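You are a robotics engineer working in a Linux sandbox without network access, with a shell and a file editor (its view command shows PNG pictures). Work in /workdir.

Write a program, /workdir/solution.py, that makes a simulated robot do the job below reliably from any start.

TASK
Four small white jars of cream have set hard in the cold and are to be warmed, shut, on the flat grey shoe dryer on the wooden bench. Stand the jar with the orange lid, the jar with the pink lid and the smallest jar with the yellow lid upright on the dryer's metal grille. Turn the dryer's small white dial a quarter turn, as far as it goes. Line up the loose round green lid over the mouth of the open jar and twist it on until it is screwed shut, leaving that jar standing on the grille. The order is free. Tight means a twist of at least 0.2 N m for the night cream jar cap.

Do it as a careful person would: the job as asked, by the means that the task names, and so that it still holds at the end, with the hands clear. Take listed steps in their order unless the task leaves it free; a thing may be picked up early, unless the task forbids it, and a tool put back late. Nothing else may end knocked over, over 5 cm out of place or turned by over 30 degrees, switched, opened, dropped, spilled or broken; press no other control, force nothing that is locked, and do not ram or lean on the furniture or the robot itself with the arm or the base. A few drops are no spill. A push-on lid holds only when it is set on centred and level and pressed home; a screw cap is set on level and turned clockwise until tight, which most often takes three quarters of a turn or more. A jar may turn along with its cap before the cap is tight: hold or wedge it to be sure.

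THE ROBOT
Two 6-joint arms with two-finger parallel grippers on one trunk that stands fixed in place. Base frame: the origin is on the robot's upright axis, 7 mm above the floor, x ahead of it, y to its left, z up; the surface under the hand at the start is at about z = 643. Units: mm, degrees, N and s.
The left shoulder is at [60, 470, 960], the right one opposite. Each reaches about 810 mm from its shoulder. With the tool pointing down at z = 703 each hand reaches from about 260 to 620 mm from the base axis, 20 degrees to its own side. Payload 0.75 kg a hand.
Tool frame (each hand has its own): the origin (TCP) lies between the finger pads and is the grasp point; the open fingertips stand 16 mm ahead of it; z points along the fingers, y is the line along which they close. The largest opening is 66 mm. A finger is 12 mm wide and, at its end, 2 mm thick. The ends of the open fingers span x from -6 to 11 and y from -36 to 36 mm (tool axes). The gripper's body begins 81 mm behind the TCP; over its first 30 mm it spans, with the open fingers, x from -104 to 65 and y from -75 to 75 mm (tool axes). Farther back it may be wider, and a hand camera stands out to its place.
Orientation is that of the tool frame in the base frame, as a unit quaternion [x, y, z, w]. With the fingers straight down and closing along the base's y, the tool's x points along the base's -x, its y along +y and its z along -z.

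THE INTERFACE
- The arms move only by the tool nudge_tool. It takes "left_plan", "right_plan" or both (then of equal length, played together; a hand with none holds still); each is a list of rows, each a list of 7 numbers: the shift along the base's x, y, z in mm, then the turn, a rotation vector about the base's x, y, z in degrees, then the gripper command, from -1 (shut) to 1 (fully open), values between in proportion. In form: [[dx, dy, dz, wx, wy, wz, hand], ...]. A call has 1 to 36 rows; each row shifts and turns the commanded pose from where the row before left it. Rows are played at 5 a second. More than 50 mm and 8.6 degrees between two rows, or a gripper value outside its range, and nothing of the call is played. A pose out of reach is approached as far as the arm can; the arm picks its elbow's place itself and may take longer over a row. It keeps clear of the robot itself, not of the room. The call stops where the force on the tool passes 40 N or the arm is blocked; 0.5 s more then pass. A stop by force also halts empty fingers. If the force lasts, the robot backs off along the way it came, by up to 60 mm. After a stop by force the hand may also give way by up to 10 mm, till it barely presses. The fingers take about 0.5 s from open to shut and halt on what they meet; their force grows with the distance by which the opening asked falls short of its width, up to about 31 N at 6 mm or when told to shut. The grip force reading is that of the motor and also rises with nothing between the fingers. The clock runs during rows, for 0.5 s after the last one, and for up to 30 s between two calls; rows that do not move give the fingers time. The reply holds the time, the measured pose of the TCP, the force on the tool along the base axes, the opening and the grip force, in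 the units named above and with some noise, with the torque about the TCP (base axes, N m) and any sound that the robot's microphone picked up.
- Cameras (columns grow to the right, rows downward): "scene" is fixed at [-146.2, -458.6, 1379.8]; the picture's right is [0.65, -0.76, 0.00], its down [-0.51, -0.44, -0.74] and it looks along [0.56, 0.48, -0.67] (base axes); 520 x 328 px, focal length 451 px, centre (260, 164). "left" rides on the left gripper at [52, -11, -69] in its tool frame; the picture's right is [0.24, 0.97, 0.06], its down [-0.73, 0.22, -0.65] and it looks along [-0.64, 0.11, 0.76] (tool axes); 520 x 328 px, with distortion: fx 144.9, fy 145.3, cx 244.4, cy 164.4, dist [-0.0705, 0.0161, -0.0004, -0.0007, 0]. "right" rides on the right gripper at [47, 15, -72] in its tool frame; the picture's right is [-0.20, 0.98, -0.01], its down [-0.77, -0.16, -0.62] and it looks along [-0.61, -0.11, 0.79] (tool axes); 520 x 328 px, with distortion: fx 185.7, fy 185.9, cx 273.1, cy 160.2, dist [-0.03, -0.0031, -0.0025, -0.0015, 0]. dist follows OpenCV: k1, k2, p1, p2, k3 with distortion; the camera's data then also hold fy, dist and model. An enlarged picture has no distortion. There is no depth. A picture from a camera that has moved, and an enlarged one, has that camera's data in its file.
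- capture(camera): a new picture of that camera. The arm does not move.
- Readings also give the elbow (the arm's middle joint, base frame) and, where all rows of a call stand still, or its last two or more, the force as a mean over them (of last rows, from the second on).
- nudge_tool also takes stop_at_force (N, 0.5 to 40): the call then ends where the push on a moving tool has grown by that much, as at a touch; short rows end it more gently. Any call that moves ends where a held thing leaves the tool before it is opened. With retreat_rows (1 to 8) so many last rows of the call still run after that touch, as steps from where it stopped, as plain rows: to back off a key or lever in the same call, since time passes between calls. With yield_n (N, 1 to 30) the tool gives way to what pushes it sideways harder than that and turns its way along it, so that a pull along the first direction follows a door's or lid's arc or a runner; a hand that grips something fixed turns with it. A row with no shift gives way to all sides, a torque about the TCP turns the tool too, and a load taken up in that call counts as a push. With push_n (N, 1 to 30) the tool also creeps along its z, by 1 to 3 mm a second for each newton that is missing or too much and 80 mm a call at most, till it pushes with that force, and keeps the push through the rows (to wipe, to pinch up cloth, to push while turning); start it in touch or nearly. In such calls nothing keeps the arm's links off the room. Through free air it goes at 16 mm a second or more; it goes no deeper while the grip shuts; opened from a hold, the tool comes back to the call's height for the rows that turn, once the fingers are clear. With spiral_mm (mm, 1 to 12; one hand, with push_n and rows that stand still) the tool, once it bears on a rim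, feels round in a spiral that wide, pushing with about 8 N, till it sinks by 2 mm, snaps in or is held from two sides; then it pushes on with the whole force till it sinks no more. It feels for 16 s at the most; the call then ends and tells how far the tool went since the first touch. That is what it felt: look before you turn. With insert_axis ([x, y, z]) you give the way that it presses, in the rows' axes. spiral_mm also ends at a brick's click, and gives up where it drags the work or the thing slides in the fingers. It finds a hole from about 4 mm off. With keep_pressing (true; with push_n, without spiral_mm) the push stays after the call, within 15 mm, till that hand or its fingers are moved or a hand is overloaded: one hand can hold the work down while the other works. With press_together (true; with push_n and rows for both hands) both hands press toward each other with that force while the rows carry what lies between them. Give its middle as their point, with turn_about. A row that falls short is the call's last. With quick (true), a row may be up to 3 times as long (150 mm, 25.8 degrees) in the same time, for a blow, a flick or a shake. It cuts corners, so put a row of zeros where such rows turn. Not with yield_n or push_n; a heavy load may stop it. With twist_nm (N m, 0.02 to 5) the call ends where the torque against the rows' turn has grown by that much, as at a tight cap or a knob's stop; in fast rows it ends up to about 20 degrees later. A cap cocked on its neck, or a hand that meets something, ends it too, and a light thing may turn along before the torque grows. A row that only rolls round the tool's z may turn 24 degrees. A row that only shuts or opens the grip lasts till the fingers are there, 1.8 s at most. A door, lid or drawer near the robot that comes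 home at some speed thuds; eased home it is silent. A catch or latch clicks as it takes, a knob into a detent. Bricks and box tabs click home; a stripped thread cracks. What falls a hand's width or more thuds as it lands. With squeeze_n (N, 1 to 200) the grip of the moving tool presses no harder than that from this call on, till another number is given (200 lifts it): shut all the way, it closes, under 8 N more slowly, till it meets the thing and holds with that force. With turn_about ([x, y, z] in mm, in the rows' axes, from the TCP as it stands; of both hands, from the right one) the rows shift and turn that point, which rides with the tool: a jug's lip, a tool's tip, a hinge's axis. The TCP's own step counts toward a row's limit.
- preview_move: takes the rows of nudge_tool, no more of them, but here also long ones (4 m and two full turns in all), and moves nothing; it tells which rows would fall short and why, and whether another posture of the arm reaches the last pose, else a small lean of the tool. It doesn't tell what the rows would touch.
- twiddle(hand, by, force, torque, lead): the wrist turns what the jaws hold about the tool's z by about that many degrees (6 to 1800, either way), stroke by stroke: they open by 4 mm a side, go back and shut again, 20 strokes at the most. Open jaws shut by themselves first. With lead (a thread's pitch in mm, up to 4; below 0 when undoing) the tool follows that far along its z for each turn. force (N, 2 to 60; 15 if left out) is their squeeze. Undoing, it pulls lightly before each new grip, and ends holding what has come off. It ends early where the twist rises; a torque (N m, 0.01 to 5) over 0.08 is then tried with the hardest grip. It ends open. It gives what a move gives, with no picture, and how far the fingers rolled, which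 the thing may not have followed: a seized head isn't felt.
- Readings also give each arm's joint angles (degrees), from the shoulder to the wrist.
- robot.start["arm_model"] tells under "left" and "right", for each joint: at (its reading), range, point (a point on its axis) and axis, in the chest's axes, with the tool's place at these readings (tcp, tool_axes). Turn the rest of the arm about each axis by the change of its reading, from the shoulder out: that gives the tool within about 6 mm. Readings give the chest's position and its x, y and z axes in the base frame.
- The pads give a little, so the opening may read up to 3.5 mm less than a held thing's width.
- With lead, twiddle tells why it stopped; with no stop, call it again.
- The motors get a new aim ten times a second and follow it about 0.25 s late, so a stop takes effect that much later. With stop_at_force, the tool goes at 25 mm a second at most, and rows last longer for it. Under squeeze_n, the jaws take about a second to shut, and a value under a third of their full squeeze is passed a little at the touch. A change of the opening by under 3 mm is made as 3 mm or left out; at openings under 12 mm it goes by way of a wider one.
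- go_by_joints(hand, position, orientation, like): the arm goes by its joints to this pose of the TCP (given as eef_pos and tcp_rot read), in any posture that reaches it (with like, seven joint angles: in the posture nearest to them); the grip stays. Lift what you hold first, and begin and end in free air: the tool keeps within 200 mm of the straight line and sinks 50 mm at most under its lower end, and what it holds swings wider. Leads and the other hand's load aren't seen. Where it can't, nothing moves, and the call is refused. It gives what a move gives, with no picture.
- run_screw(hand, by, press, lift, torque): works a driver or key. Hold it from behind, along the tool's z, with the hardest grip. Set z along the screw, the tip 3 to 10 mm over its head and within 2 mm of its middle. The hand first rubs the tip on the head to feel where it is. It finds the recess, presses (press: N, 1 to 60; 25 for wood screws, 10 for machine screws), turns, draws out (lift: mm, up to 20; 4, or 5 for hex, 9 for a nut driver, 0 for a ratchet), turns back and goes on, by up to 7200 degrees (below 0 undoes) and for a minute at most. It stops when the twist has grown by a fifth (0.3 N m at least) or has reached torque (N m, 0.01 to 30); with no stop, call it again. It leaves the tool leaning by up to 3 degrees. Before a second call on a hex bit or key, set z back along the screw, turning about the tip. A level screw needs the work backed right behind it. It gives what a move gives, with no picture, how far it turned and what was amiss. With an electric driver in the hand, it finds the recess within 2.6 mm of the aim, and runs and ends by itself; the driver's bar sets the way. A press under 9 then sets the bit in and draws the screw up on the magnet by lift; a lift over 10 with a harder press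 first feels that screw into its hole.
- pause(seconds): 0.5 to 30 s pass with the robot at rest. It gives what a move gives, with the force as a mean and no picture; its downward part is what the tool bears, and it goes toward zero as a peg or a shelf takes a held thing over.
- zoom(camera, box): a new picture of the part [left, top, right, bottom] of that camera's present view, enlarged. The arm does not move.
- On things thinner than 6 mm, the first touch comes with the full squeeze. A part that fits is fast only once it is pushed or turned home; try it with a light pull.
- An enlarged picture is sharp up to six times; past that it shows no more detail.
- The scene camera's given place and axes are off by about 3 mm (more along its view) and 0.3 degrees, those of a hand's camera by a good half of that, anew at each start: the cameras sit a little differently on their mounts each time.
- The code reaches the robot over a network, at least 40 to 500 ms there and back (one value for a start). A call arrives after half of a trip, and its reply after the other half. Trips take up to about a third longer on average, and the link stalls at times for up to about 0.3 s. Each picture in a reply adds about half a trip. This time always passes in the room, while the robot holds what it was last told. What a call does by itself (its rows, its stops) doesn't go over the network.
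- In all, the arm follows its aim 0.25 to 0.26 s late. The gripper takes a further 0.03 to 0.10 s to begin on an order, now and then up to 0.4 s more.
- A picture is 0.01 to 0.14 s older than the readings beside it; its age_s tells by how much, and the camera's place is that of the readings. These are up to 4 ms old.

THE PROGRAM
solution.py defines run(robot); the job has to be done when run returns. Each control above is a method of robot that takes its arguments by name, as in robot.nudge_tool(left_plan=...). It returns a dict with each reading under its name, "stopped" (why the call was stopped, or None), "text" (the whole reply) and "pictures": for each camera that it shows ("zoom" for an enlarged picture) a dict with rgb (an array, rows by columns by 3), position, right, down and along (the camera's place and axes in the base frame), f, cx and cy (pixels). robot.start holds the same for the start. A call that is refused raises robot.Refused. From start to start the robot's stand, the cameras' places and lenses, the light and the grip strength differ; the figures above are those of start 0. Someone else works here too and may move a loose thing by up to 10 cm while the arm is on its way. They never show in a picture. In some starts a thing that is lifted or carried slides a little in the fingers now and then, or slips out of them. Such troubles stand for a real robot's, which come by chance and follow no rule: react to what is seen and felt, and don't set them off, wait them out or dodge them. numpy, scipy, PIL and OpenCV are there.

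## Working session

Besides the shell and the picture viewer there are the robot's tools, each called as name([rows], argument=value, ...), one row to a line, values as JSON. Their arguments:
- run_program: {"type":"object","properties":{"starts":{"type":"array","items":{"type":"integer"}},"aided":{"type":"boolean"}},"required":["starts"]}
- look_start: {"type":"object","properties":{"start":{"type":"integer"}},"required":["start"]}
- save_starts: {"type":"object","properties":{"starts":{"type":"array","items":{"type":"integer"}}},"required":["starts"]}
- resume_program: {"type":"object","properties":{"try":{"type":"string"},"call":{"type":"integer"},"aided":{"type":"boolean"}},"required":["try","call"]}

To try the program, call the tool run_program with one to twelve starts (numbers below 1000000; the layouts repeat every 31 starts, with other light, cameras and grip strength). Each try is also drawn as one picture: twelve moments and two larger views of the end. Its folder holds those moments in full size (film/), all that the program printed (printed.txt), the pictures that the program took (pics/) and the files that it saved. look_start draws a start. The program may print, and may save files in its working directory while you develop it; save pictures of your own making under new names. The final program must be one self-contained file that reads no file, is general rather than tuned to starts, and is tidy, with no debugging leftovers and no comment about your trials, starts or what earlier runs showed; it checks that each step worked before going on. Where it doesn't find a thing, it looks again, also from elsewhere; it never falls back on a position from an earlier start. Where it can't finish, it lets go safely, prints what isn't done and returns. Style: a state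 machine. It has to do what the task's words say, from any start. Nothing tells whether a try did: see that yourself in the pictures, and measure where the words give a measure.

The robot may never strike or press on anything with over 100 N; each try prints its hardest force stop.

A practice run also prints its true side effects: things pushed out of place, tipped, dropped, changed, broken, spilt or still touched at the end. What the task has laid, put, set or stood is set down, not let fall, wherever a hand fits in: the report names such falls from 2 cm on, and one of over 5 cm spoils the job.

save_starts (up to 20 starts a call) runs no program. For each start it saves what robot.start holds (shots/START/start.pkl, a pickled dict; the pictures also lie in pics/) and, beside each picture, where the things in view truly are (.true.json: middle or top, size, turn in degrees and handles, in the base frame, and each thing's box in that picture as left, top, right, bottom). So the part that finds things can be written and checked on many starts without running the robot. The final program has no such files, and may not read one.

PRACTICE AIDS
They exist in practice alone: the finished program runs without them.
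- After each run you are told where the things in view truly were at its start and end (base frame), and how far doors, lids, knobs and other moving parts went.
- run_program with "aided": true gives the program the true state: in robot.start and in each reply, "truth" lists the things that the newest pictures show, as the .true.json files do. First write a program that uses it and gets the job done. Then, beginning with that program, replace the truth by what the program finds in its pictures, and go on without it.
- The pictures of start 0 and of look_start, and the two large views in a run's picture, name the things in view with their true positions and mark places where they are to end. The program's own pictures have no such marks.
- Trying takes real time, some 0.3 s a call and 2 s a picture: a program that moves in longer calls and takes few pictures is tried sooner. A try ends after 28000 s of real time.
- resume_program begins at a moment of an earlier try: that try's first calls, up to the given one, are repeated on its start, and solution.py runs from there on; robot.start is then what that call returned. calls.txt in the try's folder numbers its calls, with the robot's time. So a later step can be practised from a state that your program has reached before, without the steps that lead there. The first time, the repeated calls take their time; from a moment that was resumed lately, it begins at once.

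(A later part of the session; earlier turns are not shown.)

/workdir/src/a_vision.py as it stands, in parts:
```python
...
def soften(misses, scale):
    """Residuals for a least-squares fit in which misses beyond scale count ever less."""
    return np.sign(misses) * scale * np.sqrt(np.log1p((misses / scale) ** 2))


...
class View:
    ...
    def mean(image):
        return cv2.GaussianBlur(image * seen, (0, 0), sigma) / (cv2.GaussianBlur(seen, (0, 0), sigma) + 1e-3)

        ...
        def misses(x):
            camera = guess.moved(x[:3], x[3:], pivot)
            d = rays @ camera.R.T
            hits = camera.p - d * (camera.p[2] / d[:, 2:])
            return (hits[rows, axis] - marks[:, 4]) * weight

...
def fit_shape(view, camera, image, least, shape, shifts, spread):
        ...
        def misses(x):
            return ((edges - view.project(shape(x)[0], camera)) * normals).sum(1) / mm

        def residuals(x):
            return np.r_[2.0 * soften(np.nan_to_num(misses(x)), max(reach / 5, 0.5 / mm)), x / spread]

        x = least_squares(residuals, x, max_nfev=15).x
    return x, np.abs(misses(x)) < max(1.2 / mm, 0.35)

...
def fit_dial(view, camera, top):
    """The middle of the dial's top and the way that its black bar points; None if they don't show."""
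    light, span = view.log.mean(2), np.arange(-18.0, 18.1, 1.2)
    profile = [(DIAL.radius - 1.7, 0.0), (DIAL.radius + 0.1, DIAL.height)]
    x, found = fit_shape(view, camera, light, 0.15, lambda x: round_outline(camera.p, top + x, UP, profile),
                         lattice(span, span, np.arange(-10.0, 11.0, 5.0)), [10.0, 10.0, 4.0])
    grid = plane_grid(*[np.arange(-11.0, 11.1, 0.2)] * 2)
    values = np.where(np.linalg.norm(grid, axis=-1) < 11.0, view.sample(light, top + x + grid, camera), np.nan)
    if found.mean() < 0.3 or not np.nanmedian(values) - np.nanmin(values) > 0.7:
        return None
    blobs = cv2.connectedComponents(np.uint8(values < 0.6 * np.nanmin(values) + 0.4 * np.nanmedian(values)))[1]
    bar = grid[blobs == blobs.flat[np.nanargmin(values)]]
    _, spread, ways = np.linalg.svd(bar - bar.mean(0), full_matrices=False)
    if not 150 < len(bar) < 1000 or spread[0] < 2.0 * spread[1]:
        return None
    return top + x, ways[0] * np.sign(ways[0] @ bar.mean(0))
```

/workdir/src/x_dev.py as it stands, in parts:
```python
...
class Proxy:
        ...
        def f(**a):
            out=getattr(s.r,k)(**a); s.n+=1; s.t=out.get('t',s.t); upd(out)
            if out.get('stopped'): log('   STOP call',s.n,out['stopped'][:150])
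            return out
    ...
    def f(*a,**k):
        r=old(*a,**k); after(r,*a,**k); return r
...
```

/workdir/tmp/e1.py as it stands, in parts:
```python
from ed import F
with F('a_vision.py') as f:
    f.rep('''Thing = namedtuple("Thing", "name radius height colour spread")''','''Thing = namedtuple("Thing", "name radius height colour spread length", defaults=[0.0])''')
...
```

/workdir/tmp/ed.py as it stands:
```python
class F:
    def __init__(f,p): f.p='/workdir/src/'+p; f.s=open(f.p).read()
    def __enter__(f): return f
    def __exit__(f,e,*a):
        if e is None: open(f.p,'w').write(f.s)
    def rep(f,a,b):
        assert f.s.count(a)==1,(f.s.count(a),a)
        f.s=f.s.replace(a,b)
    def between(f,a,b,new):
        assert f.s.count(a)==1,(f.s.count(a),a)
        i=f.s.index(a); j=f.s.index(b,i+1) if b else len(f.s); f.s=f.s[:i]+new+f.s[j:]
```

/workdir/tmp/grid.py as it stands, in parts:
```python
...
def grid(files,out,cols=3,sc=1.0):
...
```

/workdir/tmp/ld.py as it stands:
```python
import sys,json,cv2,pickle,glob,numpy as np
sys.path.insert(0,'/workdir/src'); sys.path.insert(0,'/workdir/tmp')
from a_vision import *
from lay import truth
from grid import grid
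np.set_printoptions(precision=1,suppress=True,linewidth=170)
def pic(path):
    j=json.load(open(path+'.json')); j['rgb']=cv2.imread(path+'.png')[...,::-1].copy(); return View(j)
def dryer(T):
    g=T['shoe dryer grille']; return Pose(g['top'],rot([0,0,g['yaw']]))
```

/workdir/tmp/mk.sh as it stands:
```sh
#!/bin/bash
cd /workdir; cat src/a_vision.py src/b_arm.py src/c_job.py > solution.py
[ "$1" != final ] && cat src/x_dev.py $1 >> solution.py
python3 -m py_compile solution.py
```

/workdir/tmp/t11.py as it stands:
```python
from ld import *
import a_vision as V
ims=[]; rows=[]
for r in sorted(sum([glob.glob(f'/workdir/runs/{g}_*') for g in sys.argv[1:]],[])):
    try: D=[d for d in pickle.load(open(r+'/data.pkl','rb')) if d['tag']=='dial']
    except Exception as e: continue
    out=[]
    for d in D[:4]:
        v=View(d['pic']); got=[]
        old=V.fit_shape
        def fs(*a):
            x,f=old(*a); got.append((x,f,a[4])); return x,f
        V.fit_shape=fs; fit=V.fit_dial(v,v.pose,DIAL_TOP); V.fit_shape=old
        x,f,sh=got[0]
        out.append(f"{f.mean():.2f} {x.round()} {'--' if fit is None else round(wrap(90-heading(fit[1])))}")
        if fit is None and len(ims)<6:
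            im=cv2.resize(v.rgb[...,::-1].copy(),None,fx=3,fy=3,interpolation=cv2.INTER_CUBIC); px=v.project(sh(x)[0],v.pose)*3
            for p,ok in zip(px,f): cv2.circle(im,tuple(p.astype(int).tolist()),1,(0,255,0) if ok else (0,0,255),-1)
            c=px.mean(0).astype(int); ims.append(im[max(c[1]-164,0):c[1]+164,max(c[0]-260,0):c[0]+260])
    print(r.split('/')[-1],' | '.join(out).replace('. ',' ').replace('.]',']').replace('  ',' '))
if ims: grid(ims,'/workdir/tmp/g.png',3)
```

View /workdir/tmp/g.png

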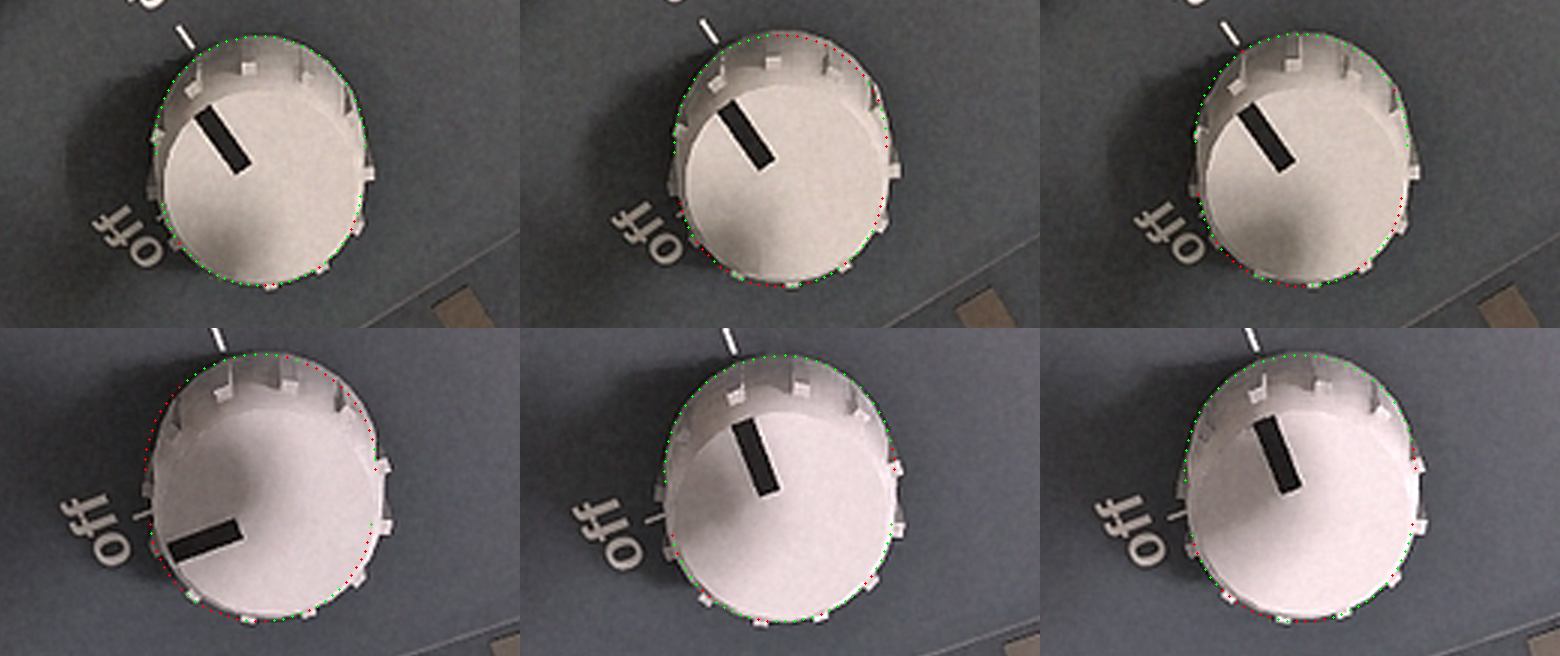

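```bash
cd /workdir/tmp; grep -n "least_squares" ../src/*.py; sed -n 325,348p ../src/a_vision.py; python3 - <<'E'
from ed import F
with F('a_vision.py') as f:
    f.rep('''        def residuals(x):
            return np.r_[2.0 * soften(np.nan_to_num(misses(x)), max(reach / 5, 0.5 / mm)), x / spread]

        x = least_squares(residuals, x, max_nfev=15).x
''','''        def residuals(step):
            return np.r_[2.0 * soften(np.nan_to_num(misses(x + step)), max(reach / 5, 0.5 / mm)), (x + step) / spread]

        x = x + least_squares(residuals, np.zeros(len(x)), max_nfev=15).x
''')
    f.rep('''    if found.mean() < 0.3 or not np.nanmedian(values) - np.nanmin(values) > 0.7:
        return None
    blobs = cv2.connectedComponents(np.uint8(values < 0.6 * np.nanmin(values) + 0.4 * np.nanmedian(values)))[1]
    bar = grid[blobs == blobs.flat[np.nanargmin(values)]]
''','''    black, white = np.nanpercentile(values, [3, 50])
    if found.mean() < 0.3 or not white - black > 0.6:
        return None
    blobs = cv2.connectedComponents(np.uint8(values < 0.6 * black + 0.4 * white))[1]
    bar = grid[blobs == np.bincount(blobs[blobs > 0]).argmax()]
''')
    f.rep("if not 150 < len(bar) < 1000 or","if not 150 < len(bar) < 1200 or")
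E
cd ..; python3 tmp/t11.py 02? 03? | cut -c1-120
```

```text
../src/a_vision.py:16:from scipy.optimize import least_squares
../src/a_vision.py:335:        x = least_squares(lambda x: np.r_[misses(x), 0.3 * x / prior], x, loss="cauchy", f_scale=soft).x
../src/a_vision.py:414:        x = least_squares(residuals, x, max_nfev=15).x
../src/b_arm.py:142:        learnt = chain(least_squares(residuals, np.zeros(10), max_nfev=8, method="dogbox", x_scale=20.0).x)
        rays = pose.local(marks[:, :3])
        axis, rows = marks[:, 3].astype(int), np.arange(len(marks))
        weight = np.clip(np.median(np.linalg.norm(rays, axis=1)) / np.linalg.norm(rays, axis=1), 0.3, 2.0)

        def misses(x):
            camera = guess.moved(x[:3], x[3:], pivot)
            d = rays @ camera.R.T
            hits = camera.p - d * (camera.p[2] / d[:, 2:])
            return (hits[rows, axis] - marks[:, 4]) * weight

        x = least_squares(lambda x: np.r_[misses(x), 0.3 * x / prior], x, loss="cauchy", f_scale=soft).x
        pose = guess.moved(x[:3], x[3:], pivot)
    close = np.abs(misses(x)) < 1.0
    return pose, close[:len(lines)].sum(), close[len(lines):].sum()


def miscount(view, pose):
    """By how many slats the stripes in the picture lie beyond those of the model.

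    A slat stands out from the gaps beside it, and looks like the next one toward the middle.
    """
    image = view.slat_image()
    us, vs = np.arange(-120.0, 121.0, 4.0), SLAT_V[0] + SLAT_PITCH * np.arange(-2, len(SLAT_V) + 2)
    at = {out: np.mean([view.sample(image, plane_grid(us + du, vs + np.sign(vs) * out), pose) for du in (-1.5, 0, 1.5)], 0)
020_start0 0.85 [-0 -1 -1] 0 | 0.82 [-1 -0 -1] 89
020_start10 0.90 [ 0 -1 1] 0 | 0.90 [ 0 -2 1] 91
020_start5 0.90 [-0 -1 -1] 0 | 0.93 [-1 -1 -1] 90
020_start6 0.79 [ 0 -1 -0] 0 | 0.89 [ 0 -1 -1] 89
021_start10 0.92 [-6 -3 -5] 0 | 0.92 [-2 3 -4] 88
021_start13 0.88 [-0 -1 -1] 0 | 0.85 [-0 -1 -1] 90
021_start18 0.81 [ 0 -1 -0] 0 | 0.88 [-0 0 -0] 89
021_start20 0.86 [-0 -1 1] -1 | 0.81 [-1 -1 1] 90
021_start36 0.83 [-1 -1 -1] 0 | 0.88 [-0 -1 -0] 90
022_start20 
023_start20 
024_start20 
025_start20 
026_start20 
027_start1 0.82 [ 0 -1 -1] 0 | 0.86 [ 0 -0 -1] 87
027_start20 0.86 [-1 -1 0] 0 | 0.86 [-0 -2 0] 90
027_start3 0.78 [ 0 -1 0] 0 | 0.81 [ 0 -1 -0] 90
027_start36 0.83 [-1 -1 -0] 0 | 0.86 [-1 -1 -1] 91
028_start1 0.78 [-0 -1 -1] 0 | 0.82 [-1 -1 -1] 90
028_start10 0.85 [ 0 -1 0] 0 | 0.88 [ 1 -1 0] 89
028_start3 0.79 [ 0 -1 -0] 0 | 0.83 [ 0 -0 -0] 88
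028_start36 0.83 [-1 -1 -0] 1 | 0.83 [ 0 -1 0] 90
029_start33 0.85 [-0 -1 -1] 0 | 0.83 [ 0 -1 -0] 90
029_start35 0.82 [ 1 -1 -0] 0 | 0.85 [ 1 -0 -0] 90
029_start38 0.86 [ 1 -1 0] 0 | 0.92 [ 0 -1 1] 90
029_start39 0.82 [ 1 -1 -1] 0 | 0.86 [-1 -0 -0] 90
029_start40 0.88 [-0 -1 0] 0 | 0.90 [ 1 -1 0] 90
029_start42 0.83 [ 0 -1 0] 0 | 0.85 [ 0 -0 0] 90
029_start43 0.88 [ 0 -1 0] 1 | 0.88 [-0 -1 0] 90
029_start45 0.83 [ 0 -1 -1] 0 | 0.89 [ 0 -1 -1] 89
029_start46 0.88 [-1 -1 0] -1 | 0.86 [-0 -1 -1] 90
029_start47 0.90 [ 0 -1 1] -1 | 0.83 [-1 -0 1] 90
029_start48 0.82 [-1 -2 -1] 0 | 0.89 [-1 -1 0] 90
029_start50 0.89 [ 0 -1 1] 0 | 0.90 [0 0 2] 90
030_start47 
031_start42 
032_start47 
033_start42 
034_start13 
034_start18 0.85 [ 0 -1 -0] 0 | 0.82 [-1 -0 -0] 89
034_start21 0.83 [ 0 19 -0] 0 | 0.86 [-0 19 -0] 89
034_start22 0.82 [ 0 -1 0] 0 | 0.86 [ 1 -1 0] 90
034_start23 0.88 [-0 -0 -1] -1 | 0.89 [-0 -1 -1] 90
034_start47 0.82 [-0 -1 -0] 0 | 0.88 [-1 -0 -0] 90
034_start48 0.89 [-0 -1 -0] 0 | 0.85 [-0 -0 -1] 90
034_start6 0.81 [ 0 -1 -0] 0 | 0.83 [ 1 -1 -1] 88
035_start13 0.85 [-0 -1 -1] 0 | 0.88 [-1 -1 -1] 90
035_start21 0.82 [ 0 -0 -0] 0 | 0.82 [ 0 -0 0] 90
035_start24 0.85 [-5 -1 -1] 0 | 0.82 [-5 -1 -1] 89
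035_start25 0.81 [ 0 -1 -1] 0 | 0.83 [ 0 -1 -0] 90
035_start26 0.83 [ 0 -1 -1] 0 | 0.83 [ 1 -0 -2] 90
035_start27 0.83 [ 0 -0 -1] 0 | 0.88 [ 0 -0 -1] 89
035_start28 0.82 [ 0 -1 -1] 0 | 0.81 [ 0 -1 -1] 90
035_start29 0.79 [-0 -1 -0] 0 | 0.81 [-0 -1 -1] 90
035_start30 0.82 [ 0 -1 -1] 0 | 0.83 [ 1 -0 -1] 89
036_start30 0.85 [ 0 -1 -1] 0 | 0.83 [-0 -1 -1] 89
037_start100 0.79 [ 0 -1 0] 0 | 0.81 [ 0 -1 0] 90
037_start101 0.88 [ 1 -1 -1] 0 | 0.89 [-0 -0 -1] 89
037_start102 0.79 [ 0 -0 -0] -1 | 0.82 [ 0 -1 0] 90
037_start103 0.83 [ 0 -1 0] 1 | 0.83 [ 0 -1 1] 90
037_start104 0.83 [ 0 -1 -0] 0 | 0.92 [ 0 -1 -1] 90 | 0.90 [ 0 -1 0] 90 | 0.83 [-0 -0 -1] 90
037_start105 0.88 [ 1 -1 0] 0 | 0.89 [ 1 -1 0] 89
037_start106 0.89 [-0 -1 -1] 0 | 0.90 [-0 -1 -1] 89
037_start107 0.82 [-0 -1 -1] 0 | 0.85 [-0 -1 -1] 90
037_start108 0.86 [-1 -1 -1] -1 | 0.86 [-1 -1 -1] 90
037_start109 0.81 [-0 -1 -1] 0 | 0.79 [-0 -1 -1] 0 | 0.83 [-0 -1 -1] 90 | 0.82 [-0 -0 -1] 90
037_start110 0.83 [-1 -1 -1] 0 | 0.83 [-0 -1 -1] 90
037_start111 0.81 [ 1 -1 -0] -1 | 0.85 [ 0 -1 -0] 89
```

```bash
cd /workdir; bash tmp/mk.sh; awk 'length>120{print FILENAME":"FNR": "length}' src/a_vision.py src/b_arm.py src/c_job.py | tr '\n' ' '
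```

```text
src/a_vision.py:348: 123 src/a_vision.py:401: 121 src/a_vision.py:492: 126 src/b_arm.py:219: 121 src/c_job.py:25: 121 src/c_job.py:69: 128 src/c_job.py:128: 125 src/c_job.py:196: 122 src/c_job.py:217: 137 src/c_job.py:241: 128 src/c_job.py:535: 128 src/c_job.py:583: 128 src/c_job.py:622: 122 src/c_job.py:744: 130 src/c_job.py:758: 125 
```

run_program(starts=[112,113,114,115,116,117,118,119,120,121,122,123], aided=true)

```text
start 112: the program ran to its end; ended at 307 s after 228 calls; force stops 0; side effects: none; picture: runs/038_start112/film.png
truly, at the start (base frame, mm): chest rub jar middle [441.0, -565.0, 679.0], turned -173.0 degrees; shoe dryer grille top [600.0, -266.0, 703.0], turned -96.0 degrees; lip balm jar middle [544.0, -568.0, 668.0], turned 157.0 degrees; face cream jar middle [513.0, -63.0, 678.0], turned 179.0 degrees; shoe dryer dial middle [472.0, -439.0, 753.0], turned to 0.0 degrees (shut 0.0, open 90.0); night cream jar middle [514.0, -177.0, 730.0], turned 174.0 degrees; face cream jar cap middle [513.0, -63.0, 700.0], turned 179.0 degrees; chest rub jar cap middle [441.0, -565.0, 702.0], turned -173.0 degrees; night cream jar cap middle [497.0, -346.0, 709.0], turned 174.0 degrees; shoe polisher switch middle [461.0, -724.0, 743.0], slid to -0.0 (shut 0.0, open 12.0); lip balm jar cap middle [544.0, -568.0, 680.0], turned 157.0 degrees; shoe dryer middle [597.0, -301.0, 698.0], turned -96.0 degrees; shoe polisher middle [528.0, -832.0, 753.0], turned -96.0 degrees
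truly, at the end (base frame, mm): chest rub jar middle [571.0, -321.0, 729.0], turned -143.0 degrees; shoe dryer grille top [600.0, -266.0, 703.0], turned -96.0 degrees; lip balm jar middle [495.0, -274.0, 718.0], turned 173.0 degrees; face cream jar middle [600.0, -224.0, 728.0], turned 152.0 degrees; shoe dryer dial middle [472.0, -439.0, 753.0], turned to 90.0 degrees (shut 0.0, open 90.0); night cream jar middle [514.0, -173.0, 730.0], turned 42.0 degrees; lip balm jar cap middle [495.0, -274.0, 730.0], turned 173.0 degrees; night cream jar cap middle [514.0, -173.0, 755.0], turned -133.0 degrees
truly, parts that move: shoe dryer dial turns from 0 (shut) to 90 (open) degrees: 0 at the start, 0 to 90 on the way, 90 at the end; shoe polisher switch slides from 0 (shut) to 12 (open) mm: -0 at the start, -0 to -0 on the way, -0 at the end
the lid takes a twist of 0.31 N m
the dial stands at 90 degrees

start 113: the program ran to its end; ended at 383 s after 256 calls; force stops 0; side effects: none; picture: runs/038_start113/film.png
truly, at the start (base frame, mm): chest rub jar middle [445.0, -526.0, 677.0], turned 176.0 degrees; shoe dryer grille top [560.0, -238.0, 701.0], turned -89.0 degrees; lip balm jar middle [554.0, -544.0, 666.0], turned -175.0 degrees; face cream jar middle [448.0, -41.0, 676.0], turned -179.0 degrees; shoe dryer dial middle [453.0, -425.0, 751.0], turned to 0.0 degrees (shut 0.0, open 90.0); night cream jar middle [464.0, -160.0, 728.0], turned -179.0 degrees; face cream jar cap middle [448.0, -41.0, 698.0], turned -179.0 degrees; night cream jar cap middle [467.0, -330.0, 707.0], turned -179.0 degrees; chest rub jar cap middle [445.0, -526.0, 700.0], turned 176.0 degrees; lip balm jar cap middle [554.0, -544.0, 678.0], turned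 -175.0 degrees; shoe dryer middle [561.0, -273.0, 696.0], turned -89.0 degrees; rubber duck middle [688.0, -43.0, 689.0], turned 163.0 degrees
truly, at the end (base frame, mm): chest rub jar middle [477.0, -258.0, 727.0], turned -78.0 degrees; shoe dryer grille top [560.0, -238.0, 701.0], turned -89.0 degrees; lip balm jar middle [557.0, -297.0, 716.0], turned -147.0 degrees; face cream jar middle [555.0, -198.0, 726.0], turned 142.0 degrees; shoe dryer dial middle [453.0, -425.0, 751.0], turned to 90.0 degrees (shut 0.0, open 90.0); night cream jar middle [464.0, -152.0, 728.0], turned 54.0 degrees; chest rub jar cap middle [477.0, -258.0, 750.0], turned -78.0 degrees; night cream jar cap middle [464.0, -152.0, 753.0], turned -122.0 degrees; lip balm jar cap middle [557.0, -297.0, 728.0], turned -147.0 degrees; face cream jar cap middle [555.0, -198.0, 748.0], turned 142.0 degrees; shoe dryer middle [561.0, -273.0, 696.0], turned -89.0 degrees
truly, parts that move: shoe dryer dial turns from 0 (shut) to 90 (open) degrees: 0 at the start, 0 to 90 on the way, 90 at the end
the lid takes a twist of 0.32 N m
STAND_JAR: stopped in row 5 (right hand): the held thing left the tool; the commanded pose is now the measured one
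RECOVER: the jar with the orange lid has slipped out
STAND_JAR: stopped in row 7 (right hand): the held thing left the tool; the commanded pose is now the measured one
RECOVER: the jar with the orange lid has slipped out
the dial stands at 90 degrees

start 114: the program ran to its end; ended at 431 s after 309 calls; force stops 1, the hardest at 40 N; side effects: none; picture: runs/038_start114/film.png
truly, at the start (base frame, mm): shoe dryer grille top [469.0, -149.0, 690.0], turned -94.0 degrees; lip balm jar middle [426.0, -444.0, 655.0], turned 174.0 degrees; face cream jar middle [373.0, 48.0, 665.0], turned 178.0 degrees; shoe dryer dial middle [347.0, -327.0, 740.0], turned to 0.0 degrees (shut 0.0, open 90.0); night cream jar middle [379.0, -63.0, 717.0], turned 176.0 degrees; shoe polisher switch middle [347.0, -612.0, 730.0], slid to -0.0 (shut 0.0, open 12.0); chest rub jar cap middle [317.0, -428.0, 689.0], turned 173.0 degrees; face cream jar cap middle [373.0, 48.0, 687.0], turned 178.0 degrees; lip balm jar cap middle [426.0, -444.0, 667.0], turned 174.0 degrees; shoe polisher middle [417.0, -717.0, 740.0], turned -94.0 degrees; night cream jar cap middle [368.0, -233.0, 696.0], turned 176.0 degrees; shoe dryer plug middle [673.0, -443.0, 840.0], turned -94.0 degrees; polisher brush middle [412.0, -791.0, 775.0], turned to -0.0 degrees (shut 0.0, open 360.0); shoe dryer middle [467.0, -184.0, 685.0], turned -94.0 degrees; shoe dryer cord middle [650.0, -426.0, 696.0]
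truly, at the end (base frame, mm): chest rub jar middle [440.0, -207.0, 716.0], turned 137.0 degrees; shoe dryer grille top [469.0, -149.0, 690.0], turned -94.0 degrees; lip balm jar middle [542.0, -233.0, 705.0], turned 145.0 degrees; face cream jar middle [489.0, -88.0, 715.0], turned -111.0 degrees; shoe dryer dial middle [347.0, -327.0, 740.0], turned to 90.0 degrees (shut 0.0, open 90.0); night cream jar middle [380.0, -61.0, 717.0], turned 35.0 degrees; chest rub jar cap middle [440.0, -207.0, 739.0], turned 137.0 degrees; shoe polisher switch middle [347.0, -612.0, 730.0], slid to -0.0 (shut 0.0, open 12.0); night cream jar cap middle [380.0, -61.0, 742.0], turned -122.0 degrees; lip balm jar cap middle [542.0, -233.0, 717.0], turned 145.0 degrees; shoe dryer middle [467.0, -184.0, 685.0], turned -94.0 degrees; shoe polisher middle [417.0, -717.0, 740.0], turned -94.0 degrees; face cream jar cap middle [489.0, -88.0, 737.0], turned -111.0 degrees; shoe dryer plug middle [673.0, -443.0, 840.0], turned -94.0 degrees
truly, parts that move: shoe dryer dial turns from 0 (shut) to 90 (open) degrees: 0 at the start, 0 to 90 on the way, 90 at the end; shoe polisher switch slides from 0 (shut) to 12 (open) mm: -0 at the start, -0 to -0 on the way, -0 at the end; polisher brush turns from 0 (shut) to 360 (open) degrees: -0 at the start, -0 to -0 on the way, -0 at the end
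a stroke ends early: stopped in row 5 (right hand): the force on the tool passed its limit at 40 N (the readings are from after the stop); the commanded pose is now the measured one
the lid takes a twist of 0.31 N m
STAND_JAR: the jar with the pink lid does not stand in its place on the grille
the dial stands at 90 degrees

start 115: the program ran to its end; ended at 331 s after 225 calls; force stops 0; side effects: none; picture: runs/038_start115/film.png
truly, at the start (base frame, mm): chest rub jar middle [275.0, -734.0, 682.0], turned 128.0 degrees; shoe dryer grille top [580.0, -590.0, 707.0], turned -131.0 degrees; lip balm jar middle [366.0, -797.0, 671.0], turned 125.0 degrees; face cream jar middle [623.0, -374.0, 681.0], turned 136.0 degrees; shoe dryer dial middle [376.0, -659.0, 756.0], turned to 0.0 degrees (shut 0.0, open 90.0); night cream jar middle [560.0, -467.0, 734.0], turned 139.0 degrees; night cream jar cap middle [449.0, -596.0, 713.0], turned 139.0 degrees; face cream jar cap middle [623.0, -374.0, 703.0], turned 136.0 degrees; shoe dryer middle [557.0, -617.0, 702.0], turned -131.0 degrees; chest rub jar cap middle [275.0, -734.0, 705.0], turned 128.0 degrees
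truly, at the end (base frame, mm): chest rub jar middle [522.0, -620.0, 732.0], turned 161.0 degrees; shoe dryer grille top [579.0, -590.0, 707.0], turned -131.0 degrees; lip balm jar middle [605.0, -556.0, 721.0], turned 153.0 degrees; face cream jar middle [487.0, -535.0, 731.0], turned -103.0 degrees; shoe dryer dial middle [375.0, -659.0, 756.0], turned to 90.0 degrees (shut 0.0, open 90.0); night cream jar middle [570.0, -458.0, 734.0], turned 21.0 degrees; face cream jar cap middle [487.0, -535.0, 753.0], turned -103.0 degrees; chest rub jar cap middle [522.0, -620.0, 755.0], turned 161.0 degrees; night cream jar cap middle [570.0, -458.0, 758.0], turned -157.0 degrees; shoe dryer middle [557.0, -616.0, 702.0], turned -131.0 degrees; shoe polisher switch middle [204.0, -887.0, 747.0], slid to -0.0 (shut 0.0, open 12.0); lip balm jar cap middle [605.0, -556.0, 733.0], turned 153.0 degrees
truly, parts that move: shoe dryer dial turns from 0 (shut) to 90 (open) degrees: 0 at the start, 0 to 90 on the way, 90 at the end; shoe polisher switch slides from 0 (shut) to 12 (open) mm: -0 at the start, -0 to -0 on the way, -0 at the end
the lid takes a twist of 0.31 N m
the dial stands at 91 degrees

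start 116: the program ran to its end; ended at 290 s after 221 calls; force stops 0; side effects: none; picture: runs/038_start116/film.png
truly, at the start (base frame, mm): chest rub jar middle [272.0, -605.0, 683.0], turned 131.0 degrees; shoe dryer grille top [569.0, -458.0, 707.0], turned -130.0 degrees; lip balm jar middle [353.0, -688.0, 672.0], turned 131.0 degrees; face cream jar middle [603.0, -232.0, 682.0], turned 139.0 degrees; shoe dryer dial middle [366.0, -530.0, 757.0], turned to 0.0 degrees (shut 0.0, open 90.0); night cream jar middle [547.0, -336.0, 734.0], turned 140.0 degrees; night cream jar cap middle [438.0, -467.0, 713.0], turned 140.0 degrees; chest rub jar cap middle [272.0, -605.0, 706.0], turned 131.0 degrees; shoe dryer middle [546.0, -485.0, 702.0], turned -130.0 degrees; face cream jar cap middle [603.0, -232.0, 704.0], turned 139.0 degrees; lip balm jar cap middle [353.0, -688.0, 684.0], turned 131.0 degrees; shoe polisher switch middle [197.0, -760.0, 747.0], slid to -0.0 (shut 0.0, open 12.0)
truly, at the end (base frame, mm): chest rub jar middle [511.0, -488.0, 733.0], turned 172.0 degrees; shoe dryer grille top [569.0, -458.0, 707.0], turned -130.0 degrees; lip balm jar middle [601.0, -536.0, 722.0], turned 161.0 degrees; face cream jar middle [617.0, -420.0, 732.0], turned 90.0 degrees; shoe dryer dial middle [365.0, -530.0, 757.0], turned to 89.0 degrees (shut 0.0, open 90.0); night cream jar middle [546.0, -329.0, 734.0], turned 13.0 degrees; chest rub jar cap middle [511.0, -488.0, 756.0], turned 172.0 degrees; night cream jar cap middle [546.0, -329.0, 759.0], turned -140.0 degrees; shoe dryer middle [546.0, -485.0, 702.0], turned -130.0 degrees; shoe polisher switch middle [197.0, -760.0, 747.0], slid to -0.0 (shut 0.0,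 open 12.0); face cream jar cap middle [617.0, -420.0, 754.0], turned 90.0 degrees; lip balm jar cap middle [601.0, -536.0, 734.0], turned 161.0 degrees
truly, parts that move: shoe dryer dial turns from 0 (shut) to 90 (open) degrees: 0 at the start, 0 to 89 on the way, 89 at the end; shoe polisher switch slides from 0 (shut) to 12 (open) mm: -0 at the start, -0 to -0 on the way, -0 at the end; polisher brush turns from 0 (shut) to 360 (open) degrees: 0 at the start, 0 to 0 on the way, 0 at the end
the lid takes a twist of 0.29 N m
the dial stands at 88 degrees

start 117: the program ran to its end; ended at 374 s after 281 calls; force stops 0; side effects: none; picture: runs/038_start117/film.png
truly, at the start (base frame, mm): chest rub jar middle [332.0, -359.0, 666.0], turned -162.0 degrees; shoe dryer grille top [448.0, -55.0, 690.0], turned -86.0 degrees; lip balm jar middle [468.0, -350.0, 655.0], turned 165.0 degrees; face cream jar middle [318.0, 130.0, 665.0], turned -177.0 degrees; shoe dryer dial middle [351.0, -247.0, 740.0], turned to 0.0 degrees (shut 0.0, open 90.0); night cream jar middle [347.0, 18.0, 718.0], turned -176.0 degrees; chest rub jar cap middle [332.0, -359.0, 689.0], turned -162.0 degrees; night cream jar cap middle [360.0, -151.0, 697.0], turned -176.0 degrees; lip balm jar cap middle [468.0, -350.0, 667.0], turned 165.0 degrees; face cream jar cap middle [318.0, 130.0, 687.0], turned -177.0 degrees; shoe dryer middle [450.0, -90.0, 685.0], turned -86.0 degrees; shoe polisher switch middle [390.0, -530.0, 730.0], slid to -0.0 (shut 0.0, open 12.0); shoe dryer plug middle [690.0, -318.0, 840.0], turned -86.0 degrees; shoe polisher middle [474.0, -625.0, 740.0], turned -86.0 degrees; shoe dryer cord middle [664.0, -304.0, 697.0]; rubber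 duck middle [588.0, 141.0, 678.0], turned -176.0 degrees
truly, at the end (base frame, mm): chest rub jar middle [428.0, -126.0, 716.0], turned 168.0 degrees; shoe dryer grille top [448.0, -55.0, 690.0], turned -86.0 degrees; lip balm jar middle [351.0, -172.0, 705.0], turned 155.0 degrees; face cream jar middle [457.0, 43.0, 715.0], turned -151.0 degrees; shoe dryer dial middle [351.0, -247.0, 740.0], turned to 90.0 degrees (shut 0.0, open 90.0); night cream jar middle [360.0, 12.0, 718.0], turned 57.0 degrees; shoe polisher switch middle [390.0, -530.0, 730.0], slid to -0.0 (shut 0.0, open 12.0); shoe polisher middle [474.0, -625.0, 740.0], turned -86.0 degrees; polisher brush middle [479.0, -699.0, 775.0], turned to 0.0 degrees (shut 0.0, open 360.0); night cream jar cap middle [360.0, 12.0, 742.0], turned -95.0 degrees; lip balm jar cap middle [351.0, -172.0, 717.0], turned 155.0 degrees; face cream jar cap middle [457.0, 43.0, 737.0], turned -151.0 degrees; chest rub jar cap middle [428.0, -126.0, 739.0], turned 168.0 degrees
truly, parts that move: shoe dryer dial turns from 0 (shut) to 90 (open) degrees: 0 at the start, 0 to 90 on the way, 90 at the end; shoe polisher switch slides from 0 (shut) to 12 (open) mm: -0 at the start, -0 to -0 on the way, -0 at the end; polisher brush turns from 0 (shut) to 360 (open) degrees: 0 at the start, 0 to 0 on the way, 0 at the end
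the lid takes a twist of 0.33 N m
the dial stands at 90 degrees

start 118: the program ran to its end; ended at 409 s after 307 calls; force stops 1, the hardest at 40 N; side effects: none; picture: runs/038_start118/film.png
truly, at the start (base frame, mm): chest rub jar middle [336.0, -448.0, 675.0], turned -175.0 degrees; shoe dryer grille top [462.0, -135.0, 699.0], turned -88.0 degrees; lip balm jar middle [462.0, -436.0, 664.0], turned -165.0 degrees; face cream jar middle [333.0, 56.0, 674.0], turned 178.0 degrees; shoe dryer dial middle [357.0, -323.0, 749.0], turned to 0.0 degrees (shut 0.0, open 90.0); night cream jar middle [365.0, -58.0, 726.0], turned -178.0 degrees; face cream jar cap middle [333.0, 56.0, 696.0], turned 178.0 degrees; chest rub jar cap middle [336.0, -448.0, 698.0], turned -175.0 degrees; night cream jar cap middle [369.0, -228.0, 706.0], turned -178.0 degrees; lip balm jar cap middle [462.0, -436.0, 676.0], turned -165.0 degrees; shoe polisher switch middle [382.0, -608.0, 739.0], slid to -0.0 (shut 0.0, open 12.0); shoe dryer middle [463.0, -170.0, 694.0], turned -88.0 degrees; shoe polisher middle [462.0, -705.0, 749.0], turned -88.0 degrees; shoe dryer plug middle [692.0, -409.0, 849.0], turned -88.0 degrees; shoe dryer cord middle [667.0, -394.0, 705.0]; rubber duck middle [645.0, 56.0, 687.0], turned 159.0 degrees
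truly, at the end (base frame, mm): chest rub jar middle [439.0, -195.0, 725.0], turned -143.0 degrees; shoe dryer grille top [461.0, -136.0, 699.0], turned -89.0 degrees; lip balm jar middle [538.0, -213.0, 714.0], turned -142.0 degrees; face cream jar middle [452.0, -35.0, 724.0], turned -120.0 degrees; shoe dryer dial middle [355.0, -323.0, 749.0], turned to 90.0 degrees (shut 0.0, open 90.0); night cream jar middle [360.0, -50.0, 726.0], turned 59.0 degrees; chest rub jar cap middle [439.0, -195.0, 748.0], turned -143.0 degrees; night cream jar cap middle [360.0, -50.0, 751.0], turned -96.0 degrees; shoe dryer middle [462.0, -171.0, 694.0], turned -89.0 degrees; face cream jar cap middle [452.0, -35.0, 746.0], turned -120.0 degrees; lip balm jar cap middle [538.0, -213.0, 726.0], turned -142.0 degrees
truly, parts that move: shoe dryer dial turns from 0 (shut) to 90 (open) degrees: 0 at the start, 0 to 90 on the way, 90 at the end; shoe polisher switch slides from 0 (shut) to 12 (open) mm: -0 at the start, -0 to -0 on the way, -0 at the end; polisher brush turns from 0 (shut) to 360 (open) degrees: 0 at the start, 0 to 0 on the way, 0 at the end
BRING_NEAR: stopped in row 3 (right hand): the force on the tool passed its limit at 40 N (the readings are from after the stop); the commanded pose is now the measured one
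the lid takes a twist of 0.30 N m
the dial stands at 89 degrees

start 119: the program ran to its end; ended at 395 s after 322 calls; force stops 0; side effects: none; picture: runs/038_start119/film.png
truly, at the start (base frame, mm): chest rub jar middle [396.0, -373.0, 671.0], turned -160.0 degrees; shoe dryer grille top [509.0, -80.0, 695.0], turned -88.0 degrees; lip balm jar middle [499.0, -372.0, 660.0], turned -168.0 degrees; face cream jar middle [384.0, 108.0, 670.0], turned 178.0 degrees; shoe dryer dial middle [406.0, -269.0, 745.0], turned to 0.0 degrees (shut 0.0, open 90.0); night cream jar middle [412.0, -4.0, 722.0], turned -178.0 degrees; chest rub jar cap middle [396.0, -373.0, 694.0], turned -160.0 degrees; face cream jar cap middle [384.0, 108.0, 692.0], turned 178.0 degrees; lip balm jar cap middle [499.0, -372.0, 672.0], turned -168.0 degrees; shoe polisher switch middle [434.0, -553.0, 735.0], slid to -0.0 (shut 0.0, open 12.0); night cream jar cap middle [418.0, -173.0, 702.0], turned -178.0 degrees; shoe dryer middle [511.0, -115.0, 690.0], turned -88.0 degrees; shoe polisher middle [515.0, -650.0, 745.0], turned -88.0 degrees; rubber duck middle [619.0, 113.0, 683.0], turned 157.0 degrees; shoe dryer plug middle [742.0, -352.0, 845.0], turned -88.0 degrees; shoe dryer cord middle [717.0, -337.0, 701.0]
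truly, at the end (base frame, mm): chest rub jar middle [486.0, -141.0, 721.0], turned 162.0 degrees; shoe dryer grille top [509.0, -80.0, 695.0], turned -88.0 degrees; lip balm jar middle [404.0, -103.0, 710.0], turned -164.0 degrees; face cream jar middle [522.0, 20.0, 720.0], turned -128.0 degrees; shoe dryer dial middle [406.0, -269.0, 745.0], turned to 90.0 degrees (shut 0.0, open 90.0); night cream jar middle [423.0, -1.0, 722.0], turned 56.0 degrees; lip balm jar cap middle [404.0, -103.0, 722.0], turned -164.0 degrees; chest rub jar cap middle [486.0, -141.0, 744.0], turned 162.0 degrees; night cream jar cap middle [423.0, -1.0, 747.0], turned -97.0 degrees
truly, parts that move: shoe dryer dial turns from 0 (shut) to 90 (open) degrees: 0 at the start, 0 to 90 on the way, 90 at the end; shoe polisher switch slides from 0 (shut) to 12 (open) mm: -0 at the start, -0 to -0 on the way, -0 at the end; polisher brush turns from 0 (shut) to 360 (open) degrees: 0 at the start, 0 to 0 on the way, 0 at the end
the lid takes a twist of 0.33 N m
the dial stands at 90 degrees

start 120: the program ran to its end; ended at 320 s after 232 calls; force stops 0; side effects: none; picture: runs/038_start120/film.png
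truly, at the start (base frame, mm): chest rub jar middle [275.0, -586.0, 679.0], turned 144.0 degrees; shoe dryer grille top [562.0, -449.0, 703.0], turned -130.0 degrees; lip balm jar middle [367.0, -676.0, 668.0], turned 130.0 degrees; face cream jar middle [603.0, -233.0, 678.0], turned 144.0 degrees; shoe dryer dial middle [360.0, -521.0, 753.0], turned to 0.0 degrees (shut 0.0, open 90.0); night cream jar middle [540.0, -327.0, 730.0], turned 140.0 degrees; night cream jar cap middle [432.0, -458.0, 710.0], turned 140.0 degrees; chest rub jar cap middle [275.0, -586.0, 702.0], turned 144.0 degrees; shoe dryer middle [540.0, -476.0, 698.0], turned -130.0 degrees; lip balm jar cap middle [367.0, -676.0, 680.0], turned 130.0 degrees; shoe polisher switch middle [192.0, -753.0, 743.0], slid to -0.0 (shut 0.0, open 12.0); face cream jar cap middle [603.0, -233.0, 700.0], turned 144.0 degrees
truly, at the end (base frame, mm): chest rub jar middle [505.0, -477.0, 729.0], turned 111.0 degrees; shoe dryer grille top [562.0, -449.0, 703.0], turned -130.0 degrees; lip balm jar middle [596.0, -527.0, 718.0], turned 168.0 degrees; face cream jar middle [584.0, -414.0, 728.0], turned -133.0 degrees; shoe dryer dial middle [360.0, -521.0, 753.0], turned to 90.0 degrees (shut 0.0, open 90.0); night cream jar middle [543.0, -320.0, 730.0], turned 14.0 degrees; chest rub jar cap middle [505.0, -477.0, 752.0], turned 111.0 degrees; night cream jar cap middle [543.0, -320.0, 755.0], turned -138.0 degrees; face cream jar cap middle [584.0, -414.0, 750.0], turned -133.0 degrees; shoe dryer middle [540.0, -476.0, 698.0], turned -130.0 degrees; shoe polisher switch middle [192.0, -753.0, 743.0], slid to -0.0 (shut 0.0, open 12.0); lip balm jar cap middle [596.0, -527.0, 730.0], turned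 168.0 degrees; shoe dryer plug middle [556.0, -807.0, 853.0], turned -130.0 degrees
truly, parts that move: shoe dryer dial turns from 0 (shut) to 90 (open) degrees: 0 at the start, 0 to 90 on the way, 90 at the end; shoe polisher switch slides from 0 (shut) to 12 (open) mm: -0 at the start, -0 to -0 on the way, -0 at the end; polisher brush turns from 0 (shut) to 360 (open) degrees: 0 at the start, 0 to 0 on the way, 0 at the end
the lid takes a twist of 0.36 N m
the dial stands at 90 degrees

start 121: the program ran to its end; ended at 479 s after 360 calls; force stops 1, the hardest at 40 N; side effects: none; picture: runs/038_start121/film.png
truly, at the start (base frame, mm): chest rub jar middle [360.0, -384.0, 668.0], turned -172.0 degrees; shoe dryer grille top [453.0, -69.0, 693.0], turned -86.0 degrees; lip balm jar middle [468.0, -365.0, 657.0], turned 166.0 degrees; face cream jar middle [325.0, 116.0, 667.0], turned 179.0 degrees; shoe dryer dial middle [358.0, -262.0, 742.0], turned to 0.0 degrees (shut 0.0, open 90.0); night cream jar middle [352.0, 4.0, 720.0], turned -176.0 degrees; shoe dryer plug middle [697.0, -331.0, 843.0], turned -86.0 degrees; lip balm jar cap middle [468.0, -365.0, 670.0], turned 166.0 degrees; chest rub jar cap middle [360.0, -384.0, 692.0], turned -172.0 degrees; shoe dryer cord middle [671.0, -317.0, 699.0]; shoe polisher switch middle [398.0, -544.0, 733.0], slid to -0.0 (shut 0.0, open 12.0); shoe polisher middle [482.0, -638.0, 743.0], turned -86.0 degrees; night cream jar cap middle [365.0, -166.0, 699.0], turned -176.0 degrees; face cream jar cap middle [325.0, 116.0, 690.0], turned 179.0 degrees; shoe dryer middle [456.0, -104.0, 688.0], turned -86.0 degrees; polisher brush middle [488.0, -712.0, 778.0], turned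 to 0.0 degrees (shut 0.0, open 360.0)
truly, at the end (base frame, mm): chest rub jar middle [413.0, -131.0, 718.0], turned -143.0 degrees; shoe dryer grille top [453.0, -69.0, 693.0], turned -86.0 degrees; lip balm jar middle [516.0, -162.0, 707.0], turned -124.0 degrees; face cream jar middle [460.0, 31.0, 717.0], turned -126.0 degrees; shoe dryer dial middle [358.0, -262.0, 742.0], turned to 90.0 degrees (shut 0.0, open 90.0); night cream jar middle [348.0, 22.0, 720.0], turned 22.0 degrees; chest rub jar cap middle [413.0, -131.0, 742.0], turned -143.0 degrees; night cream jar cap middle [348.0, 22.0, 745.0], turned -143.0 degrees; shoe polisher switch middle [398.0, -544.0, 733.0], slid to -0.0 (shut 0.0, open 12.0); lip balm jar cap middle [516.0, -162.0, 720.0], turned -124.0 degrees; shoe dryer middle [456.0, -104.0, 688.0], turned -86.0 degrees
truly, parts that move: shoe dryer dial turns from 0 (shut) to 90 (open) degrees: 0 at the start, 0 to 90 on the way, 90 at the end; shoe polisher switch slides from 0 (shut) to 12 (open) mm: -0 at the start, -0 to -0 on the way, -0 at the end; polisher brush turns from 0 (shut) to 360 (open) degrees: 0 at the start, 0 to 0 on the way, 0 at the end
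a stroke ends early: stopped in row 5 (left hand): the force on the tool passed its limit at 40 N (the readings are from after the stop); the commanded pose is now the measured one
the lid takes a twist of 0.28 N m
the dial stands at 90 degrees

start 122: the program ran to its end; ended at 344 s after 241 calls; force stops 0; side effects: none; picture: runs/038_start122/film.png
truly, at the start (base frame, mm): chest rub jar middle [351.0, -446.0, 667.0], turned 161.0 degrees; shoe dryer grille top [466.0, -143.0, 692.0], turned -90.0 degrees; lip balm jar middle [459.0, -430.0, 656.0], turned -161.0 degrees; face cream jar middle [363.0, 46.0, 666.0], turned 166.0 degrees; shoe dryer dial middle [357.0, -329.0, 741.0], turned to 0.0 degrees (shut 0.0, open 90.0); night cream jar middle [370.0, -64.0, 719.0], turned -180.0 degrees; night cream jar cap middle [371.0, -234.0, 698.0], turned -180.0 degrees; face cream jar cap middle [363.0, 46.0, 688.0], turned 166.0 degrees; chest rub jar cap middle [351.0, -446.0, 690.0], turned 161.0 degrees; lip balm jar cap middle [459.0, -430.0, 668.0], turned -161.0 degrees; shoe dryer middle [466.0, -178.0, 687.0], turned -90.0 degrees; shoe polisher switch middle [378.0, -614.0, 732.0], slid to -0.0 (shut 0.0, open 12.0); shoe dryer plug middle [691.0, -421.0, 842.0], turned -90.0 degrees; rubber duck middle [618.0, 43.0, 679.0], turned -180.0 degrees; shoe polisher middle [455.0, -713.0, 742.0], turned -90.0 degrees; shoe dryer cord middle [666.0, -406.0, 698.0]
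truly, at the end (base frame, mm): chest rub jar middle [443.0, -202.0, 717.0], turned -160.0 degrees; shoe dryer grille top [465.0, -143.0, 692.0], turned -90.0 degrees; lip balm jar middle [542.0, -220.0, 706.0], turned 159.0 degrees; face cream jar middle [479.0, -45.0, 716.0], turned -151.0 degrees; shoe dryer dial middle [357.0, -329.0, 741.0], turned to 90.0 degrees (shut 0.0, open 90.0); night cream jar middle [365.0, -56.0, 719.0], turned 61.0 degrees; chest rub jar cap middle [443.0, -202.0, 740.0], turned -160.0 degrees; shoe polisher switch middle [378.0, -614.0, 732.0], slid to -0.0 (shut 0.0, open 12.0); night cream jar cap middle [365.0, -56.0, 743.0], turned -93.0 degrees; shoe dryer middle [466.0, -178.0, 687.0], turned -90.0 degrees; lip balm jar cap middle [542.0, -220.0, 718.0], turned 159.0 degrees; shoe polisher middle [455.0, -713.0, 742.0], turned -90.0 degrees
truly, parts that move: shoe dryer dial turns from 0 (shut) to 90 (open) degrees: 0 at the start, 0 to 90 on the way, 90 at the end; shoe polisher switch slides from 0 (shut) to 12 (open) mm: -0 at the start, -0 to -0 on the way, -0 at the end; polisher brush turns from 0 (shut) to 360 (open) degrees: 0 at the start, 0 to 0 on the way, 0 at the end
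the lid takes a twist of 0.29 N m
the dial stands at 89 degrees

start 123: the program ran to its end; ended at 326 s after 270 calls; force stops 0; side effects: none; picture: runs/038_start123/film.png
truly, at the start (base frame, mm): chest rub jar middle [388.0, -384.0, 668.0], turned 180.0 degrees; shoe dryer grille top [506.0, -91.0, 693.0], turned -90.0 degrees; lip balm jar middle [495.0, -406.0, 657.0], turned 168.0 degrees; face cream jar middle [382.0, 98.0, 667.0], turned -167.0 degrees; shoe dryer dial middle [398.0, -277.0, 742.0], turned to 0.0 degrees (shut 0.0, open 90.0); night cream jar middle [411.0, -12.0, 720.0], turned -180.0 degrees; chest rub jar cap middle [388.0, -384.0, 691.0], turned 180.0 degrees; night cream jar cap middle [412.0, -182.0, 699.0], turned -180.0 degrees; lip balm jar cap middle [495.0, -406.0, 669.0], turned 168.0 degrees; face cream jar cap middle [382.0, 98.0, 689.0], turned -167.0 degrees; shoe polisher switch middle [418.0, -562.0, 733.0], slid to -0.0 (shut 0.0, open 12.0); shoe dryer middle [507.0, -126.0, 688.0], turned -90.0 degrees; shoe polisher middle [496.0, -661.0, 743.0], turned -90.0 degrees; shoe dryer plug middle [732.0, -369.0, 843.0], turned -90.0 degrees; shoe dryer cord middle [707.0, -354.0, 699.0]; rubber duck middle [659.0, 95.0, 680.0], turned -180.0 degrees
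truly, at the end (base frame, mm): chest rub jar middle [481.0, -150.0, 718.0], turned 152.0 degrees; shoe dryer grille top [506.0, -91.0, 693.0], turned -90.0 degrees; lip balm jar middle [402.0, -191.0, 707.0], turned -131.0 degrees; face cream jar middle [501.0, 6.0, 717.0], turned -114.0 degrees; shoe dryer dial middle [397.0, -277.0, 742.0], turned to 90.0 degrees (shut 0.0, open 90.0); night cream jar middle [402.0, -38.0, 720.0], turned 61.0 degrees; lip balm jar cap middle [402.0, -191.0, 719.0], turned -131.0 degrees; shoe polisher switch middle [418.0, -562.0, 733.0], slid to -0.0 (shut 0.0, open 12.0); chest rub jar cap middle [481.0, -150.0, 741.0], turned 152.0 degrees; night cream jar cap middle [402.0, -38.0, 745.0], turned -95.0 degrees; shoe polisher middle [496.0, -661.0, 743.0], turned -90.0 degrees
truly, parts that move: shoe dryer dial turns from 0 (shut) to 90 (open) degrees: 0 at the start, 0 to 90 on the way, 90 at the end; shoe polisher switch slides from 0 (shut) to 12 (open) mm: -0 at the start, -0 to -0 on the way, -0 at the end
the lid takes a twist of 0.31 N m
the dial stands at 89 degrees
```

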